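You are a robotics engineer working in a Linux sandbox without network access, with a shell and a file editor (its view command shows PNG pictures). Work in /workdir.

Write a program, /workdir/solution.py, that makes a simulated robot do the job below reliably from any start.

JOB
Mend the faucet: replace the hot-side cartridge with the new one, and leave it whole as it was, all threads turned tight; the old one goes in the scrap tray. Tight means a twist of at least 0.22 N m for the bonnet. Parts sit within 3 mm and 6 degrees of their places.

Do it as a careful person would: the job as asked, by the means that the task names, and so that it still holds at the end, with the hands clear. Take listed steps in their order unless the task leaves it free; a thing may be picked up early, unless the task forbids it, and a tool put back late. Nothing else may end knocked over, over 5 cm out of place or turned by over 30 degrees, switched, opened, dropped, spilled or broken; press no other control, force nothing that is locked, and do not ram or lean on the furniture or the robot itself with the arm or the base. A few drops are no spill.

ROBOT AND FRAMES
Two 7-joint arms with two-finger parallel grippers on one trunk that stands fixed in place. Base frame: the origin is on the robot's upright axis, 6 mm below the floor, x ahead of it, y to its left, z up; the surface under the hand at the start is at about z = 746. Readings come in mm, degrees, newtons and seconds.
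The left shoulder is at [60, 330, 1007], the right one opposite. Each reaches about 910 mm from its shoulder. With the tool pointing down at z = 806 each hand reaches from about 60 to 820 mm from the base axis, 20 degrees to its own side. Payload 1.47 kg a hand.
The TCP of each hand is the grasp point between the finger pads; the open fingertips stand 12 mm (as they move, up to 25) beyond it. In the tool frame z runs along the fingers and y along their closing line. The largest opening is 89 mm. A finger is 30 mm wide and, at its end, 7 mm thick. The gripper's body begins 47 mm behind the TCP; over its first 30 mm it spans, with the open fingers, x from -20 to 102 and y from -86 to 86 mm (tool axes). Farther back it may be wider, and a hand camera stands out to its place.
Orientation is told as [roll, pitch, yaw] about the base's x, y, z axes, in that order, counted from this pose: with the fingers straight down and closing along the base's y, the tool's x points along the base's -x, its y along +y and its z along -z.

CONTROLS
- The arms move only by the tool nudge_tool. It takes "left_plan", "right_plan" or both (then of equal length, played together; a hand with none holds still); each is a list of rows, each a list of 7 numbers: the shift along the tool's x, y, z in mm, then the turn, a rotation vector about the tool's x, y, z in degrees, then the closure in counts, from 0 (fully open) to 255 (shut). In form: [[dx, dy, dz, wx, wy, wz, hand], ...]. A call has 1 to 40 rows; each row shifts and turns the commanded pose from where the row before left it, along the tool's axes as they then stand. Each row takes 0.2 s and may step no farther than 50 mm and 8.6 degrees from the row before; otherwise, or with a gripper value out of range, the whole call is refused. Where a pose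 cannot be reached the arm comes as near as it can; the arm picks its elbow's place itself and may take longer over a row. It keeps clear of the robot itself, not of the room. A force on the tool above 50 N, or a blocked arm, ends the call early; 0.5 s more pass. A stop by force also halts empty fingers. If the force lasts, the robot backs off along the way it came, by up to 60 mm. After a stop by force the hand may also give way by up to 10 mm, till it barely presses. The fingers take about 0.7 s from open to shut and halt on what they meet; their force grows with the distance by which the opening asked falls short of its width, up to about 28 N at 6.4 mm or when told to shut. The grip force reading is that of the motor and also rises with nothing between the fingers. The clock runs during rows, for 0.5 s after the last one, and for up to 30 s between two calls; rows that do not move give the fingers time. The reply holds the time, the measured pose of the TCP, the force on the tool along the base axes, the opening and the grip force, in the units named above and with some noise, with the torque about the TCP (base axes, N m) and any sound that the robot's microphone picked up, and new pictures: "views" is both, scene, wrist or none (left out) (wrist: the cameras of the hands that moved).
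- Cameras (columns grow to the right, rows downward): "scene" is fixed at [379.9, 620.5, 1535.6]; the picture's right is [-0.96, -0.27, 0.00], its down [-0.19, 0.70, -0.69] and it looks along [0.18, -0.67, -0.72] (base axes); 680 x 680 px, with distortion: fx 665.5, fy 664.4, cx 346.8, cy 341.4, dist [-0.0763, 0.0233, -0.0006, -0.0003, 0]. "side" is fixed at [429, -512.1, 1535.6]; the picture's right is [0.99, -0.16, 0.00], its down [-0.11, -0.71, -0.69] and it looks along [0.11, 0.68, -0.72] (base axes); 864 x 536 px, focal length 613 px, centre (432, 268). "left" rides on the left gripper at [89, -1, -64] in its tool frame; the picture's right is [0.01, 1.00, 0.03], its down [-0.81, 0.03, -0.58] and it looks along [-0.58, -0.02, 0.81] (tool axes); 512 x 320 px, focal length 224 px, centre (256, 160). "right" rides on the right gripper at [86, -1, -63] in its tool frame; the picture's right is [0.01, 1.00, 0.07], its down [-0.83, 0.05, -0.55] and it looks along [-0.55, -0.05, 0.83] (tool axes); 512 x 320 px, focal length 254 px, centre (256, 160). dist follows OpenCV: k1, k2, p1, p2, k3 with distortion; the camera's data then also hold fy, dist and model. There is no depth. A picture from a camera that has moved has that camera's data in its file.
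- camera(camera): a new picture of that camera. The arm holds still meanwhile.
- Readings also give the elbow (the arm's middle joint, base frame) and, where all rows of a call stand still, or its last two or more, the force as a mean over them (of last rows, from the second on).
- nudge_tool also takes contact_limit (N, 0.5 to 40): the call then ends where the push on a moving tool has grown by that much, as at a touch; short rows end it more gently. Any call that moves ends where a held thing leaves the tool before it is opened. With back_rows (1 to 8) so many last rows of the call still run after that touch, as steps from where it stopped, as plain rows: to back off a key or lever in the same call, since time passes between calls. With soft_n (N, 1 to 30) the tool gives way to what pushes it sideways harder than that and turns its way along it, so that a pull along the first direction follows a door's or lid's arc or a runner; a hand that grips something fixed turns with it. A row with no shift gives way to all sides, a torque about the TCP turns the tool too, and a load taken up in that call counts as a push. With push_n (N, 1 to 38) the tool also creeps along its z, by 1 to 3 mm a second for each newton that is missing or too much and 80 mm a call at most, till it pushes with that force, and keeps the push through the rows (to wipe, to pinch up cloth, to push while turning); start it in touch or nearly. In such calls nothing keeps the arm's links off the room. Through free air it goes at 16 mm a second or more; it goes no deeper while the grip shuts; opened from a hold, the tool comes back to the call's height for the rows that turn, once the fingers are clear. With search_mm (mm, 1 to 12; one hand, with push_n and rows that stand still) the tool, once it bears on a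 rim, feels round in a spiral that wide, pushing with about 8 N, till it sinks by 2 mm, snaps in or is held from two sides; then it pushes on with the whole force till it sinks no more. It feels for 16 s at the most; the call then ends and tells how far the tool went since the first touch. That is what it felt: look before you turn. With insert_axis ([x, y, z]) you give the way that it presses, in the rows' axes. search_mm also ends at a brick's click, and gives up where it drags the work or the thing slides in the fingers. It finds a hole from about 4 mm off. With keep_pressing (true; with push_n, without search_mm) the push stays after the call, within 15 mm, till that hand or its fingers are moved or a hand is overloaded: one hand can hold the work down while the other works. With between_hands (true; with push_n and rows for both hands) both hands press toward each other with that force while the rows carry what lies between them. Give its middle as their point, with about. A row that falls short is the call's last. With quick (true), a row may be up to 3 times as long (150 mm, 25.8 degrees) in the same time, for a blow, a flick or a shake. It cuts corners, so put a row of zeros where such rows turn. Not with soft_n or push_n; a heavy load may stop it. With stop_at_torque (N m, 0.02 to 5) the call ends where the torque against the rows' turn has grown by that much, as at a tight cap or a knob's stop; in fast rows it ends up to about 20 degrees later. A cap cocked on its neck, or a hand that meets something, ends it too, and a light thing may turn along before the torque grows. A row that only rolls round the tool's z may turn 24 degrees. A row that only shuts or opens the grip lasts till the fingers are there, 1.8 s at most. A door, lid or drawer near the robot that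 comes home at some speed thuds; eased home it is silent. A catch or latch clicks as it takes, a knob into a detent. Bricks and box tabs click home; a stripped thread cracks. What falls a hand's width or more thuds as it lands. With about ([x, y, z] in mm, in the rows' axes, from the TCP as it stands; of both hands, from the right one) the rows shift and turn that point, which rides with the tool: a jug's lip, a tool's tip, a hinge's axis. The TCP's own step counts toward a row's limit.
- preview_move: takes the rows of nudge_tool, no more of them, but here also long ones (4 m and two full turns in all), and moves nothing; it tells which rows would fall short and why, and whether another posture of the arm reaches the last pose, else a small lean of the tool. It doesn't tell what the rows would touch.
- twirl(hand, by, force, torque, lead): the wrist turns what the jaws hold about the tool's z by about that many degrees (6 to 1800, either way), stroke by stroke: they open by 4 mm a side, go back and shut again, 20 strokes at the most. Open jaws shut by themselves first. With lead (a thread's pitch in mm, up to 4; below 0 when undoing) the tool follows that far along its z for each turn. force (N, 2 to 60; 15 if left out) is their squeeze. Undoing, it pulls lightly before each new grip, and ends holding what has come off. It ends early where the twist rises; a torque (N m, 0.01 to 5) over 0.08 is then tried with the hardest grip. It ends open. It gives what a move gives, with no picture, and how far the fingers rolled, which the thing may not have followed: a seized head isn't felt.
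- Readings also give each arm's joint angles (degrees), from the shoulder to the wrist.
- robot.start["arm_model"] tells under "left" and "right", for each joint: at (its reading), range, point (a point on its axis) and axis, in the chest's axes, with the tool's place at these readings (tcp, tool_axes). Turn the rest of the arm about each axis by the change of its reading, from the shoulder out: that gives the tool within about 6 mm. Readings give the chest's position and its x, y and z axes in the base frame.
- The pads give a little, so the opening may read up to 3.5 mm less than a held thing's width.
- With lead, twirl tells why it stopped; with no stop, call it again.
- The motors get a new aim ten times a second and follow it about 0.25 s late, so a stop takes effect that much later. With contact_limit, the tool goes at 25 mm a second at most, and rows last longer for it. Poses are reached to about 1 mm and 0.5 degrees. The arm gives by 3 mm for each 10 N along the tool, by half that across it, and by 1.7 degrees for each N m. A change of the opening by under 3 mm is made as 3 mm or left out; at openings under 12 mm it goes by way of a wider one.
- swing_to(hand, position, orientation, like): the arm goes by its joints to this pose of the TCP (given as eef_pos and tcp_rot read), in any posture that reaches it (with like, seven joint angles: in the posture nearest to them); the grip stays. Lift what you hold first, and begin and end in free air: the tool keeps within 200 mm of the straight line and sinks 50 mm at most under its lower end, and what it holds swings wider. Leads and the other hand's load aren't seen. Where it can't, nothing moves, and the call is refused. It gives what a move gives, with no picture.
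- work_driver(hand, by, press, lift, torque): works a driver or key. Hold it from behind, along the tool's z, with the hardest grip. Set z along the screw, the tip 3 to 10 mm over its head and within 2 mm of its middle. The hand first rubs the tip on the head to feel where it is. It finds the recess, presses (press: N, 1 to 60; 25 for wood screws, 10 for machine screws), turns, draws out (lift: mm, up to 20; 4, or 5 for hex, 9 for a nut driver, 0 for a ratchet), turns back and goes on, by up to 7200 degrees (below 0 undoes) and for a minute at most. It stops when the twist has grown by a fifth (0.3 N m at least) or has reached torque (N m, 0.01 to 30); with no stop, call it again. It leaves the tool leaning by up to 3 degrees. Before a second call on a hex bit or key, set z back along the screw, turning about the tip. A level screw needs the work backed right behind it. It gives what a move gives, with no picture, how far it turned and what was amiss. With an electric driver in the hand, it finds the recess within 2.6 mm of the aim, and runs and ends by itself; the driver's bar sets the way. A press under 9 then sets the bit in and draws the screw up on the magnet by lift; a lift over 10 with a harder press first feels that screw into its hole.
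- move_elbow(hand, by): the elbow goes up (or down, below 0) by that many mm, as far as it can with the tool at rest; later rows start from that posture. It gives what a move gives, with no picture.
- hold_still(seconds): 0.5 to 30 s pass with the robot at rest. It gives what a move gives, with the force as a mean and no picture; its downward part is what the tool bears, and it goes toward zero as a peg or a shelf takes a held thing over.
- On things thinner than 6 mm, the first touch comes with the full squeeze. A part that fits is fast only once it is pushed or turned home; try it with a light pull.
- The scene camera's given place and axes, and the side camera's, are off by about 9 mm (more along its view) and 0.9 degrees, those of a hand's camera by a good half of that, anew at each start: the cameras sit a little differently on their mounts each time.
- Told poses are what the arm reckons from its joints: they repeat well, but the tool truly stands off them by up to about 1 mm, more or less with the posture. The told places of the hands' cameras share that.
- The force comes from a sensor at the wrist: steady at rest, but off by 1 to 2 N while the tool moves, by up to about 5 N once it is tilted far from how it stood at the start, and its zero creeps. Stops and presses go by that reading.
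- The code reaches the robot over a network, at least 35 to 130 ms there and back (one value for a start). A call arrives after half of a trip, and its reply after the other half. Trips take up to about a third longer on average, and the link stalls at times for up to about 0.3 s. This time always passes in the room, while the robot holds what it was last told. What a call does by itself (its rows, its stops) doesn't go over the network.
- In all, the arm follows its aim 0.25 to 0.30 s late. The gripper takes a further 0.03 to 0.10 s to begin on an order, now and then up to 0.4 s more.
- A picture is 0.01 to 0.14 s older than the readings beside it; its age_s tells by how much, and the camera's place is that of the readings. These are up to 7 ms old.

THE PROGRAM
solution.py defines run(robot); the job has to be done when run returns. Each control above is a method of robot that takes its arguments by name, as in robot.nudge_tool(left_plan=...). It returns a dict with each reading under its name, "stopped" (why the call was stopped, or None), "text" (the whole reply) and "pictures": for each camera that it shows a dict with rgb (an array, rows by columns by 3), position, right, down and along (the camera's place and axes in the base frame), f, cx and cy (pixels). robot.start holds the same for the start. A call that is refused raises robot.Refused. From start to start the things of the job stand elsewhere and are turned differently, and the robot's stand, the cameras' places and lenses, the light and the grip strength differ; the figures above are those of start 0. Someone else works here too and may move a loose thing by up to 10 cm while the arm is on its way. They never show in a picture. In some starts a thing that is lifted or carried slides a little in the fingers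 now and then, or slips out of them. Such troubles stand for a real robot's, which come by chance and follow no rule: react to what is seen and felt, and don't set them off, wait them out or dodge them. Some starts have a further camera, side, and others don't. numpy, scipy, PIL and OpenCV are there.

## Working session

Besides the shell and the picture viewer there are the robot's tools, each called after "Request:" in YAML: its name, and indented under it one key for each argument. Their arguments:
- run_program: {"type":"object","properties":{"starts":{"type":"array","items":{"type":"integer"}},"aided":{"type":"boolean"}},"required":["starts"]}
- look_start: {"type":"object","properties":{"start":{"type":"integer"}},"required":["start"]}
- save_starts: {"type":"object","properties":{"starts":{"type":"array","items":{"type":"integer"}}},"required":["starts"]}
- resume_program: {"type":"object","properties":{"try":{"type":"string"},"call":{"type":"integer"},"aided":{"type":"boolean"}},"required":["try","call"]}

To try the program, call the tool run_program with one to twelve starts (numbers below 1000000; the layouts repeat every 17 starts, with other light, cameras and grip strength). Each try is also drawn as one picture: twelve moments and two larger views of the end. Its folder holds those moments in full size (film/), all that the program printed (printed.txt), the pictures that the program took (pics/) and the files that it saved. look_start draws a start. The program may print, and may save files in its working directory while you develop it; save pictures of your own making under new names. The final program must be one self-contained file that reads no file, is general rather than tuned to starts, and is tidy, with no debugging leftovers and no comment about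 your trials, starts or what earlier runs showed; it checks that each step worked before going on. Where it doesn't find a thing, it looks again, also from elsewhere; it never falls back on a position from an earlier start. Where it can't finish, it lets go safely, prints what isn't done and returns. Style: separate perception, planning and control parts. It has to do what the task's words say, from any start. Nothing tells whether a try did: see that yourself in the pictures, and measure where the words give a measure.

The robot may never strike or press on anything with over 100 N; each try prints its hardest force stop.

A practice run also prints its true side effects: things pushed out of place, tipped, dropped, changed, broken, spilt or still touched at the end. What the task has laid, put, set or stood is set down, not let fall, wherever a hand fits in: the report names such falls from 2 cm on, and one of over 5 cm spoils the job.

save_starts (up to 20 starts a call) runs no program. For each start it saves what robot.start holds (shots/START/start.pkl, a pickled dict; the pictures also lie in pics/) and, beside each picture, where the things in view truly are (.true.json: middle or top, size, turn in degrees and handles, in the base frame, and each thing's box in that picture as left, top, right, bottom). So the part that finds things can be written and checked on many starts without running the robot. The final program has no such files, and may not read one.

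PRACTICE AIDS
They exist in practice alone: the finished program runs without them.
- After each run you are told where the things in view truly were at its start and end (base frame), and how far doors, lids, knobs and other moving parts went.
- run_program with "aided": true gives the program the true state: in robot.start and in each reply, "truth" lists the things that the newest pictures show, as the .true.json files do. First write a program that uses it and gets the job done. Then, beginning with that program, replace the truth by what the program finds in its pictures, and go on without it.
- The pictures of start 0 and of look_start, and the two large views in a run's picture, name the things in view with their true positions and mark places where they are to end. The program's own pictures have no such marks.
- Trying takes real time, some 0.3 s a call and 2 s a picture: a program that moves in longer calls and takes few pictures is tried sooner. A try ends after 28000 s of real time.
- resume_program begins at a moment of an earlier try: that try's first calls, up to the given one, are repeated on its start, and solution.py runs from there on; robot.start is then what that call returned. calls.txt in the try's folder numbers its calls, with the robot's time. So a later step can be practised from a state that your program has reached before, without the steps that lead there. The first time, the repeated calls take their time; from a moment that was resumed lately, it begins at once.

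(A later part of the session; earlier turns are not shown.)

View /workdir/my/m3.png

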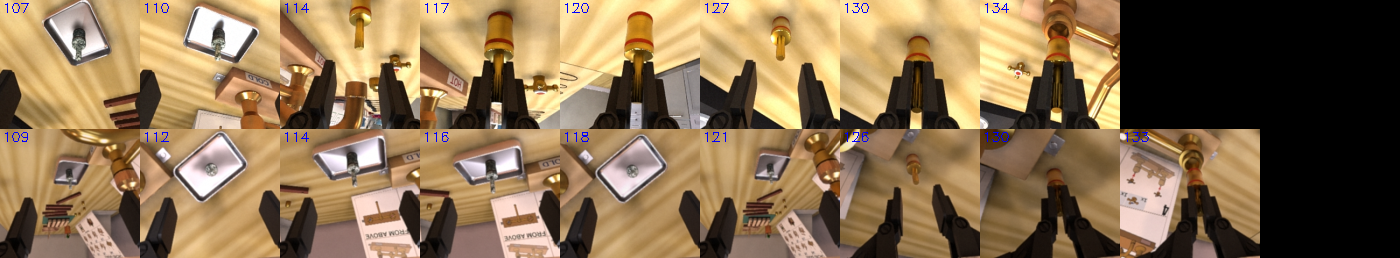

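Request:
run_program:
  starts: [2049,2050,2051,2052,2053,2054,2055,2056,2057,2058,2059,2060]

```text
start 2049: the program ran to its end; ended at 651 s after 194 calls; force stops 0; side effects: none; picture: runs/071_start2049/film.png
truly, at the start (base frame, mm): new cartridge middle [523.0, 566.0, 774.0], turned -171.0 degrees; bonnet middle [685.0, 360.0, 863.0], turned -94.0 degrees; hot cross handle middle [685.0, 360.0, 900.0], turned -94.0 degrees; bonnet middle [670.0, 155.0, 863.0], turned -94.0 degrees; cold cross handle middle [670.0, 155.0, 900.0], turned -94.0 degrees; scrap dish top [563.0, 236.0, 743.0], turned 96.0 degrees; dark slat middle [571.0, -410.0, 747.0], turned 176.0 degrees; dark slat middle [565.0, -365.0, 747.0], turned 176.0 degrees; slatted base middle [579.0, -567.0, 798.0], turned -94.0 degrees; dark slat middle [568.0, -319.0, 747.0], turned 176.0 degrees; dark slat middle [571.0, -273.0, 747.0], turned 176.0 degrees; acorn cap middle [684.0, -393.0, 749.0], turned 118.0 degrees; acorn cap middle [694.0, -332.0, 749.0], turned 134.0 degrees; dark slat middle [540.0, -720.0, 747.0], turned 176.0 degrees; acorn cap middle [680.0, -250.0, 749.0], turned 58.0 degrees; dark slat middle [634.0, -207.0, 747.0], turned 177.0 degrees
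truly, at the end (base frame, mm): new cartridge middle [685.0, 360.0, 868.0], turned 170.0 degrees; bonnet middle [685.0, 360.0, 863.0], turned 142.0 degrees; hot cross handle middle [685.0, 360.0, 900.0], turned -94.0 degrees; bonnet middle [670.0, 155.0, 863.0], turned -94.0 degrees; cold cross handle middle [670.0, 155.0, 900.0], turned -94.0 degrees; hot-side cartridge middle [562.0, 235.0, 778.0], turned -88.0 degrees; scrap dish top [563.0, 236.0, 743.0], turned 96.0 degrees; slatted base middle [579.0, -567.0, 798.0], turned -94.0 degrees; dark slat middle [571.0, -410.0, 747.0], turned 176.0 degrees; dark slat middle [565.0, -365.0, 747.0], turned 176.0 degrees
The faucet is mended, and the old cartridge is in the scrap tray.

start 2050: the program ran to its end; ended at 723 s after 235 calls; force stops 0; side effects: none; picture: runs/071_start2050/film.png
truly, at the start (base frame, mm): new cartridge middle [572.0, -143.0, 776.0], turned -44.0 degrees; bonnet middle [688.0, 71.0, 868.0], turned -124.0 degrees; hot cross handle middle [688.0, 71.0, 904.0], turned -84.0 degrees; bonnet middle [710.0, -136.0, 867.0], turned -84.0 degrees; cold cross handle middle [710.0, -136.0, 904.0], turned -84.0 degrees; scrap dish top [610.0, -285.0, 745.0], turned -100.0 degrees; scrap tray middle [610.0, -285.0, 752.0], turned -100.0 degrees
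truly, at the end (base frame, mm): new cartridge middle [689.0, 71.0, 871.0], turned -24.0 degrees; bonnet middle [688.0, 71.0, 867.0], turned 122.0 degrees; hot cross handle middle [688.0, 71.0, 904.0], turned -83.0 degrees; bonnet middle [710.0, -136.0, 867.0], turned -84.0 degrees; cold cross handle middle [710.0, -136.0, 904.0], turned -84.0 degrees; hot-side cartridge middle [614.0, -286.0, 780.0], turned -112.0 degrees; scrap dish top [610.0, -285.0, 745.0], turned -100.0 degrees
Trying again, because the fingers missed the bonnet.
The faucet is mended, and the old cartridge is in the scrap tray.

start 2051: the program ran to its end; ended at 748 s after 235 calls; force stops 0; side effects: none; picture: runs/071_start2051/film.png
truly, at the start (base frame, mm): new cartridge middle [528.0, 335.0, 777.0], turned 163.0 degrees; bonnet middle [647.0, 79.0, 864.0], turned -92.0 degrees; hot cross handle middle [647.0, 79.0, 900.0], turned -92.0 degrees; bonnet middle [642.0, -121.0, 864.0], turned -92.0 degrees; cold cross handle middle [642.0, -121.0, 900.0], turned -92.0 degrees; scrap dish top [546.0, -244.0, 748.0], turned -93.0 degrees; dark slat middle [545.0, -703.0, 750.0], turned 180.0 degrees; dark slat middle [560.0, -648.0, 750.0], turned 178.0 degrees; dark slat middle [562.0, -602.0, 750.0], turned 178.0 degrees; dark slat middle [576.0, -560.0, 750.0], turned 179.0 degrees; slatted base middle [583.0, -850.0, 802.0], turned -92.0 degrees; dark slat middle [554.0, -477.0, 750.0], turned -164.0 degrees; acorn cap middle [738.0, -675.0, 754.0], turned 135.0 degrees; acorn cap middle [740.0, -554.0, 754.0], turned 108.0 degrees
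truly, at the end (base frame, mm): new cartridge middle [648.0, 78.0, 868.0], turned 142.0 degrees; bonnet middle [647.0, 79.0, 864.0], turned 75.0 degrees; hot cross handle middle [647.0, 79.0, 900.0], turned -91.0 degrees; bonnet middle [642.0, -121.0, 864.0], turned -92.0 degrees; cold cross handle middle [642.0, -121.0, 900.0], turned -92.0 degrees; hot-side cartridge middle [544.0, -246.0, 781.0], turned -123.0 degrees; scrap dish top [546.0, -244.0, 748.0], turned -93.0 degrees; dark slat middle [554.0, -477.0, 750.0], turned -164.0 degrees; dark slat middle [576.0, -560.0, 750.0], turned 179.0 degrees; dark slat middle [562.0, -602.0, 750.0], turned 178.0 degrees
The faucet is mended, and the old cartridge is in the scrap tray.

start 2052: the program ran to its end; ended at 594 s after 197 calls; force stops 0; side effects: none; picture: runs/071_start2052/film.png
truly, at the start (base frame, mm): new cartridge middle [733.0, -30.0, 769.0], turned 43.0 degrees; bonnet middle [671.0, 149.0, 862.0], turned -167.0 degrees; hot cross handle middle [671.0, 149.0, 898.0], turned -93.0 degrees; bonnet middle [661.0, -60.0, 861.0], turned -93.0 degrees; cold cross handle middle [661.0, -60.0, 898.0], turned -93.0 degrees; scrap dish top [526.0, -34.0, 738.0], turned 58.0 degrees; scrap tray middle [526.0, -34.0, 746.0], turned 58.0 degrees
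truly, at the end (base frame, mm): new cartridge middle [671.0, 149.0, 865.0], turned 43.0 degrees; bonnet middle [671.0, 149.0, 861.0], turned 10.0 degrees; hot cross handle middle [671.0, 149.0, 898.0], turned -93.0 degrees; bonnet middle [661.0, -60.0, 861.0], turned -93.0 degrees; cold cross handle middle [661.0, -60.0, 898.0], turned -93.0 degrees; hot-side cartridge middle [525.0, -36.0, 773.0], turned -103.0 degrees; scrap dish top [526.0, -34.0, 738.0], turned 58.0 degrees; dark slat middle [553.0, -409.0, 741.0], turned -176.0 degrees; dark slat middle [571.0, -488.0, 741.0], turned 177.0 degrees; dark slat middle [568.0, -534.0, 741.0], turned 177.0 degrees
The faucet is mended, and the old cartridge is in the scrap tray.

start 2053: the program ran to its end; ended at 615 s after 195 calls; force stops 0; side effects: none; picture: runs/071_start2053/film.png
truly, at the start (base frame, mm): new cartridge middle [587.0, 139.0, 774.0], turned 163.0 degrees; bonnet middle [701.0, 144.0, 863.0], turned -94.0 degrees; hot cross handle middle [701.0, 144.0, 899.0], turned -94.0 degrees; bonnet middle [686.0, -58.0, 863.0], turned -94.0 degrees; cold cross handle middle [686.0, -58.0, 899.0], turned -94.0 degrees; scrap dish top [580.0, -212.0, 744.0], turned -75.0 degrees; scrap tray middle [580.0, -212.0, 751.0], turned -75.0 degrees; dark slat middle [580.0, -397.0, 748.0], turned -170.0 degrees; dark slat middle [562.0, -466.0, 748.0], turned 178.0 degrees
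truly, at the end (base frame, mm): new cartridge middle [702.0, 144.0, 867.0], turned 162.0 degrees; bonnet middle [701.0, 144.0, 863.0], turned -159.0 degrees; hot cross handle middle [701.0, 144.0, 899.0], turned -93.0 degrees; bonnet middle [686.0, -58.0, 863.0], turned -94.0 degrees; cold cross handle middle [686.0, -58.0, 899.0], turned -94.0 degrees; hot-side cartridge middle [581.0, -216.0, 778.0], turned -129.0 degrees; scrap dish top [580.0, -212.0, 744.0], turned -75.0 degrees; dark slat middle [562.0, -466.0, 748.0], turned 178.0 degrees; dark slat middle [581.0, -533.0, 748.0], turned 176.0 degrees; dark slat middle [580.0, -397.0, 748.0], turned -170.0 degrees
The faucet is mended, and the old cartridge is in the scrap tray.

start 2054: the program ran to its end; ended at 670 s after 220 calls; force stops 0; side effects: none; picture: runs/071_start2054/film.png
truly, at the start (base frame, mm): new cartridge middle [719.0, 166.0, 771.0], turned 98.0 degrees; bonnet middle [678.0, 72.0, 861.0], turned -93.0 degrees; hot cross handle middle [678.0, 72.0, 897.0], turned -93.0 degrees; bonnet middle [667.0, -132.0, 861.0], turned -93.0 degrees; cold cross handle middle [667.0, -132.0, 897.0], turned -93.0 degrees; scrap dish top [580.0, -253.0, 741.0], turned -95.0 degrees
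truly, at the end (base frame, mm): new cartridge middle [678.0, 71.0, 865.0], turned 99.0 degrees; bonnet middle [678.0, 72.0, 861.0], turned -98.0 degrees; hot cross handle middle [678.0, 72.0, 897.0], turned -93.0 degrees; bonnet middle [667.0, -132.0, 861.0], turned -93.0 degrees; cold cross handle middle [667.0, -132.0, 897.0], turned -93.0 degrees; hot-side cartridge middle [580.0, -252.0, 775.0], turned -116.0 degrees; scrap dish top [580.0, -253.0, 741.0], turned -95.0 degrees
Trying again, because the old cartridge slipped out of the fingers.
The faucet is mended, and the old cartridge is in the scrap tray.

start 2055: the program ran to its end; ended at 870 s after 294 calls; force stops 0; side effects: none; picture: runs/071_start2055/film.png
truly, at the start (base frame, mm): new cartridge middle [557.0, 317.0, 763.0], turned 91.0 degrees; bonnet middle [640.0, 112.0, 851.0], turned -62.0 degrees; hot cross handle middle [640.0, 112.0, 884.0], turned -86.0 degrees; bonnet middle [652.0, -84.0, 849.0], turned -86.0 degrees; cold cross handle middle [652.0, -84.0, 884.0], turned -86.0 degrees; scrap dish top [554.0, -241.0, 734.0], turned -67.0 degrees; scrap tray middle [554.0, -241.0, 741.0], turned -67.0 degrees
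truly, at the end (base frame, mm): new cartridge middle [641.0, 112.0, 853.0], turned 70.0 degrees; bonnet middle [640.0, 112.0, 849.0], turned 84.0 degrees; hot cross handle middle [640.0, 112.0, 884.0], turned -87.0 degrees; bonnet middle [652.0, -84.0, 849.0], turned -86.0 degrees; cold cross handle middle [652.0, -84.0, 884.0], turned -86.0 degrees; scrap dish top [554.0, -241.0, 734.0], turned -67.0 degrees; dark slat middle [546.0, -527.0, 738.0], turned -173.0 degrees
Trying again, because the old cartridge slipped out of the fingers.
Trying again, because the old cartridge slipped out of the fingers.
The faucet is mended, and the old cartridge is in the scrap tray.

start 2056: the program ran to its end; ended at 673 s after 197 calls; force stops 0; side effects: none; picture: runs/071_start2056/film.png
truly, at the start (base frame, mm): new cartridge middle [490.0, 42.0, 768.0], turned 68.0 degrees; bonnet middle [660.0, 184.0, 865.0], turned 148.0 degrees; hot cross handle middle [660.0, 184.0, 902.0], turned -93.0 degrees; bonnet middle [649.0, -33.0, 863.0], turned -93.0 degrees; cold cross handle middle [649.0, -33.0, 902.0], turned -93.0 degrees; scrap dish top [530.0, -153.0, 736.0], turned -91.0 degrees; scrap tray middle [530.0, -153.0, 744.0], turned -91.0 degrees
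truly, at the end (base frame, mm): new cartridge middle [659.0, 184.0, 868.0], turned 86.0 degrees; bonnet middle [660.0, 184.0, 863.0], turned -12.0 degrees; hot cross handle middle [660.0, 184.0, 902.0], turned -93.0 degrees; bonnet middle [649.0, -33.0, 863.0], turned -93.0 degrees; cold cross handle middle [649.0, -33.0, 902.0], turned -93.0 degrees; hot-side cartridge middle [530.0, -155.0, 773.0], turned -127.0 degrees; scrap dish top [530.0, -153.0, 736.0], turned -91.0 degrees; dark slat middle [556.0, -503.0, 739.0], turned 177.0 degrees; dark slat middle [558.0, -457.0, 739.0], turned 177.0 degrees; dark slat middle [553.0, -549.0, 739.0], turned 177.0 degrees
The faucet is mended, and the old cartridge is in the scrap tray.

start 2057: the program ran to its end; ended at 721 s after 229 calls; force stops 0; side effects: none; picture: runs/071_start2057/film.png
truly, at the start (base frame, mm): new cartridge middle [479.0, 150.0, 782.0], turned 15.0 degrees; bonnet middle [634.0, 226.0, 876.0], turned -137.0 degrees; hot cross handle middle [634.0, 226.0, 912.0], turned -87.0 degrees; bonnet middle [646.0, 15.0, 874.0], turned -87.0 degrees; cold cross handle middle [646.0, 15.0, 912.0], turned -87.0 degrees; scrap dish top [540.0, -120.0, 750.0], turned -70.0 degrees; scrap tray middle [540.0, -120.0, 758.0], turned -70.0 degrees
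truly, at the end (base frame, mm): new cartridge middle [634.0, 226.0, 878.0], turned -25.0 degrees; bonnet middle [634.0, 226.0, 874.0], turned 161.0 degrees; hot cross handle middle [634.0, 226.0, 912.0], turned -87.0 degrees; bonnet middle [646.0, 15.0, 874.0], turned -87.0 degrees; cold cross handle middle [646.0, 15.0, 912.0], turned -87.0 degrees; hot-side cartridge middle [539.0, -120.0, 786.0], turned -124.0 degrees; scrap dish top [540.0, -120.0, 750.0], turned -70.0 degrees
Trying again, because the new cartridge slipped out of the fingers.
The faucet is mended, and the old cartridge is in the scrap tray.

start 2058: the program ran to its end; ended at 682 s after 216 calls; force stops 0; side effects: none; picture: runs/071_start2058/film.png
truly, at the start (base frame, mm): new cartridge middle [431.0, 109.0, 786.0], turned 169.0 degrees; bonnet middle [694.0, 169.0, 883.0], turned 53.0 degrees; hot cross handle middle [694.0, 169.0, 921.0], turned -94.0 degrees; bonnet middle [680.0, -51.0, 882.0], turned -94.0 degrees; cold cross handle middle [680.0, -51.0, 921.0], turned -94.0 degrees; scrap dish top [582.0, -165.0, 753.0], turned -79.0 degrees; scrap tray middle [582.0, -165.0, 760.0], turned -79.0 degrees
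truly, at the end (base frame, mm): new cartridge middle [695.0, 168.0, 887.0], turned -170.0 degrees; bonnet middle [694.0, 169.0, 882.0], turned -112.0 degrees; hot cross handle middle [694.0, 169.0, 921.0], turned 83.0 degrees; bonnet middle [680.0, -51.0, 882.0], turned -94.0 degrees; cold cross handle middle [680.0, -51.0, 921.0], turned -94.0 degrees; hot-side cartridge middle [584.0, -167.0, 790.0], turned -117.0 degrees; scrap dish top [582.0, -165.0, 753.0], turned -79.0 degrees; dark slat middle [570.0, -515.0, 756.0], turned 177.0 degrees; dark slat middle [579.0, -472.0, 756.0], turned 176.0 degrees; dark slat middle [573.0, -564.0, 756.0], turned 176.0 degrees
Trying again, because the handle slipped out of the fingers.
The faucet is mended, and the old cartridge is in the scrap tray.

start 2059: the program ran to its end; ended at 704 s after 208 calls; force stops 0; side effects: none; picture: runs/071_start2059/film.png
truly, at the start (base frame, mm): new cartridge middle [724.0, -32.0, 763.0], turned -143.0 degrees; bonnet middle [658.0, 94.0, 848.0], turned 126.0 degrees; hot cross handle middle [658.0, 94.0, 881.0], turned -92.0 degrees; bonnet middle [652.0, -98.0, 847.0], turned -92.0 degrees; cold cross handle middle [652.0, -98.0, 881.0], turned -92.0 degrees; scrap dish top [548.0, -210.0, 735.0], turned -73.0 degrees; scrap tray middle [548.0, -210.0, 742.0], turned -73.0 degrees; dark slat middle [580.0, -475.0, 739.0], turned 174.0 degrees
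truly, at the end (base frame, mm): new cartridge middle [659.0, 94.0, 851.0], turned -143.0 degrees; bonnet middle [658.0, 94.0, 847.0], turned 68.0 degrees; hot cross handle middle [658.0, 94.0, 881.0], turned -92.0 degrees; bonnet middle [652.0, -98.0, 847.0], turned -92.0 degrees; cold cross handle middle [652.0, -98.0, 881.0], turned -92.0 degrees; hot-side cartridge middle [547.0, -210.0, 767.0], turned -106.0 degrees; scrap dish top [548.0, -210.0, 735.0], turned -73.0 degrees
The faucet is mended, and the old cartridge is in the scrap tray.

start 2060: the program ran to its end; ended at 865 s after 267 calls; force stops 0; side effects: none; picture: runs/071_start2060/film.png
truly, at the start (base frame, mm): new cartridge middle [520.0, 213.0, 767.0], turned -90.0 degrees; bonnet middle [634.0, 159.0, 858.0], turned -13.0 degrees; hot cross handle middle [634.0, 159.0, 894.0], turned -90.0 degrees; bonnet middle [633.0, -47.0, 857.0], turned -90.0 degrees; cold cross handle middle [633.0, -47.0, 894.0], turned -90.0 degrees; scrap dish top [551.0, -177.0, 736.0], turned -76.0 degrees
truly, at the end (base frame, mm): new cartridge middle [635.0, 159.0, 861.0], turned -90.0 degrees; bonnet middle [634.0, 159.0, 857.0], turned -120.0 degrees; hot cross handle middle [634.0, 159.0, 894.0], turned -90.0 degrees; bonnet middle [633.0, -47.0, 857.0], turned -90.0 degrees; cold cross handle middle [633.0, -47.0, 894.0], turned -90.0 degrees; hot-side cartridge middle [551.0, -176.0, 771.0], turned -151.0 degrees; scrap dish top [551.0, -177.0, 736.0], turned -76.0 degrees; dark slat middle [551.0, -445.0, 739.0], turned -175.0 degrees; dark slat middle [558.0, -501.0, 739.0], turned -168.0 degrees; dark slat middle [548.0, -374.0, 739.0], turned -171.0 degrees
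Trying again, because the old cartridge slipped out of the fingers.
Trying again, because the old cartridge slipped out of the fingers.
The faucet is mended, and the old cartridge is in the scrap tray.
```

```bash
cd /workdir && md5sum solution.py && ls runs | tail -14 && ls runs/071_start2055 && tail -30 runs/071_start2055/printed.txt && ls runs/071_start2055/pics | tail -60 && cat dev/sheet2.py
```

```text
e7f6d26471eec493098137225cbceb13  solution.py
070_start2047
070_start2048
071_start2049
071_start2050
071_start2051
071_start2052
071_start2053
071_start2054
071_start2055
071_start2056
071_start2057
071_start2058
071_start2059
071_start2060
calls.txt
film
film.png
pics
printed.txt
solution.py
Trying again, because the old cartridge slipped out of the fingers.
Trying again, because the old cartridge slipped out of the fingers.
The faucet is mended, and the old cartridge is in the scrap tray.
172_left.json
172_left.png
175_left.json
175_left.png
182_left.json
182_left.png
185_left.json
185_left.png
187_left.json
187_left.png
189_left.json
189_left.png
191_left.json
191_left.png
193_left.json
193_left.png
196_left.json
196_left.png
198_left.json
198_left.png
200_left.json
200_left.png
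202_left.json
202_left.png
205_left.json
205_left.png
209_left.json
209_left.png
212_left.json
212_left.png
219_left.json
219_left.png
222_left.json
222_left.png
225_left.json
225_left.png
228_left.json
228_left.png
231_left.json
231_left.png
269_left.json
269_left.png
272_left.json
272_left.png
275_left.json
275_left.png
292_left.json
292_left.png
294_left.json
294_left.png
297_left.json
297_left.png
300_left.json
300_left.png
303_left.json
303_left.png
330_left.json
330_left.png
332_left.json
332_left.png
import sys,glob,json,numpy as np,cv2
d=sys.argv[1]; a,b=int(sys.argv[2]),int(sys.argv[3]); zmax=float(sys.argv[4]); tiles=[]
for f in sorted(glob.glob(f'runs/{d}/pics/*_[lr]*.png'),key=lambda f:int(f.split('/')[-1].split('_')[0])):
    n=int(f.split('/')[-1].split('_')[0]); j=json.load(open(f[:-3]+'json'))
    p=j.get('position') or j.get('position_mm')
    if not a<=n<=b or p[2]>zmax: continue
    im=np.ascontiguousarray(cv2.imread(f)[80:,126:386]); im=cv2.resize(im,(140,129),interpolation=cv2.INTER_AREA); cv2.putText(im,str(n),(2,12),0,0.45,(255,0,0),1); tiles.append(im)
print(len(tiles))
while len(tiles)%10: tiles.append(tiles[0]*0)
cv2.imwrite(sys.argv[5],np.vstack([np.hstack(tiles[i:i+10]) for i in range(0,len(tiles),10)]))
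```

```bash
cd /workdir && python dev/sheet2.py 071_start2055 100 340 1100 my/m3.png && ls runs/071_start2055/film && wc -l runs/071_start2055/calls.txt
```

```text
53
00_0s.png
01_25s.png
02_45s.png
03_84s.png
04_150s.png
05_252s.png
06_296s.png
07_375s.png
08_470s.png
09_586s.png
10_689s.png
11_870s.png
294 runs/071_start2055/calls.txt
```

View /workdir/runs/071_start2055/film.png

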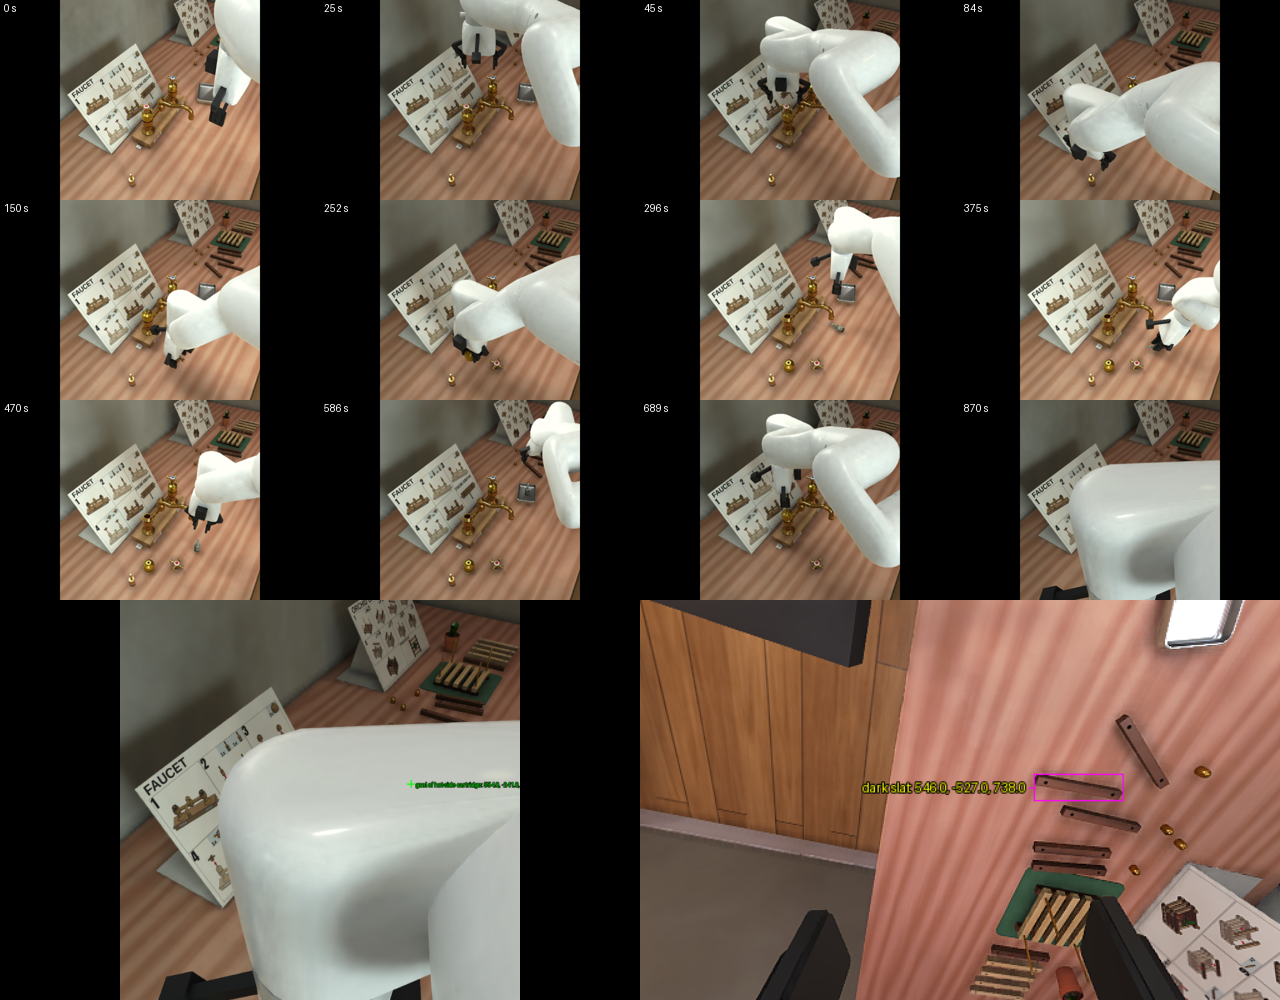

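```bash
cd /workdir && python - <<'E'
import cv2, numpy as np
d='runs/071_start2055/'
im=cv2.imread(d+'film/09_586s.png'); h,w=im.shape[:2]; print(im.shape)
cx,cy=int(w*0.735),int(h*0.47); r=int(w*0.12)
a=cv2.resize(im[cy-r:cy+r,cx-r:cx+r],(320,320),interpolation=cv2.INTER_CUBIC)
a=cv2.copyMakeBorder(a,0,0,96,96,cv2.BORDER_CONSTANT)
t=[a]
for n in (205,209,212,219,332):
    b=cv2.imread(d+f'pics/{n}_left.png'); cv2.putText(b,str(n),(4,18),0,0.6,(255,0,0),2); t.append(b)
cv2.imwrite('my/m4.png',np.vstack([np.hstack(t[i:i+2]) for i in (0,2,4)]))
E
for d in runs/071_start*; do echo "== $d"; cat $d/printed.txt; done
```

```text
(400, 640, 3)
== runs/071_start2049
The faucet is mended, and the old cartridge is in the scrap tray.
== runs/071_start2050
Trying again, because the fingers missed the bonnet.
The faucet is mended, and the old cartridge is in the scrap tray.
== runs/071_start2051
The faucet is mended, and the old cartridge is in the scrap tray.
== runs/071_start2052
The faucet is mended, and the old cartridge is in the scrap tray.
== runs/071_start2053
The faucet is mended, and the old cartridge is in the scrap tray.
== runs/071_start2054
Trying again, because the old cartridge slipped out of the fingers.
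The faucet is mended, and the old cartridge is in the scrap tray.
== runs/071_start2055
Trying again, because the old cartridge slipped out of the fingers.
Trying again, because the old cartridge slipped out of the fingers.
The faucet is mended, and the old cartridge is in the scrap tray.
== runs/071_start2056
The faucet is mended, and the old cartridge is in the scrap tray.
== runs/071_start2057
Trying again, because the new cartridge slipped out of the fingers.
The faucet is mended, and the old cartridge is in the scrap tray.
== runs/071_start2058
Trying again, because the handle slipped out of the fingers.
The faucet is mended, and the old cartridge is in the scrap tray.
== runs/071_start2059
The faucet is mended, and the old cartridge is in the scrap tray.
== runs/071_start2060
Trying again, because the old cartridge slipped out of the fingers.
Trying again, because the old cartridge slipped out of the fingers.
The faucet is mended, and the old cartridge is in the scrap tray.
```

View /workdir/my/m4.png

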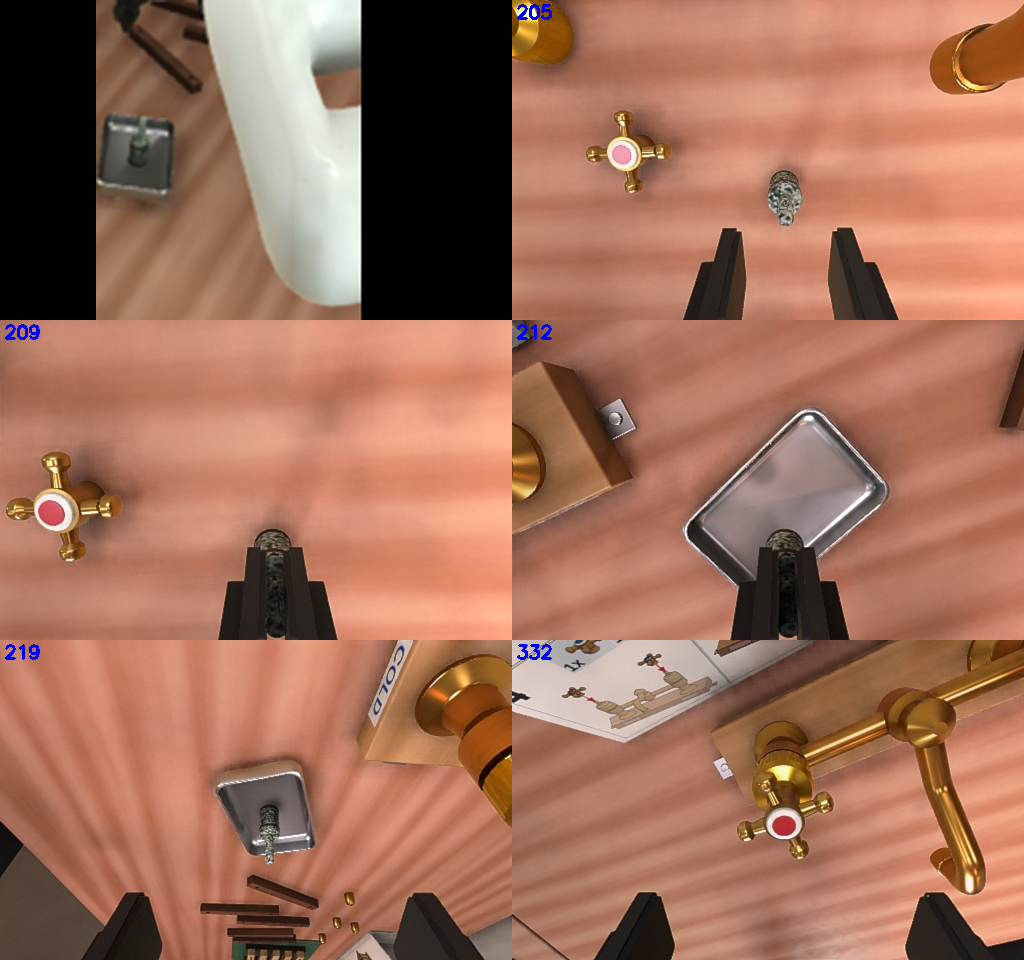

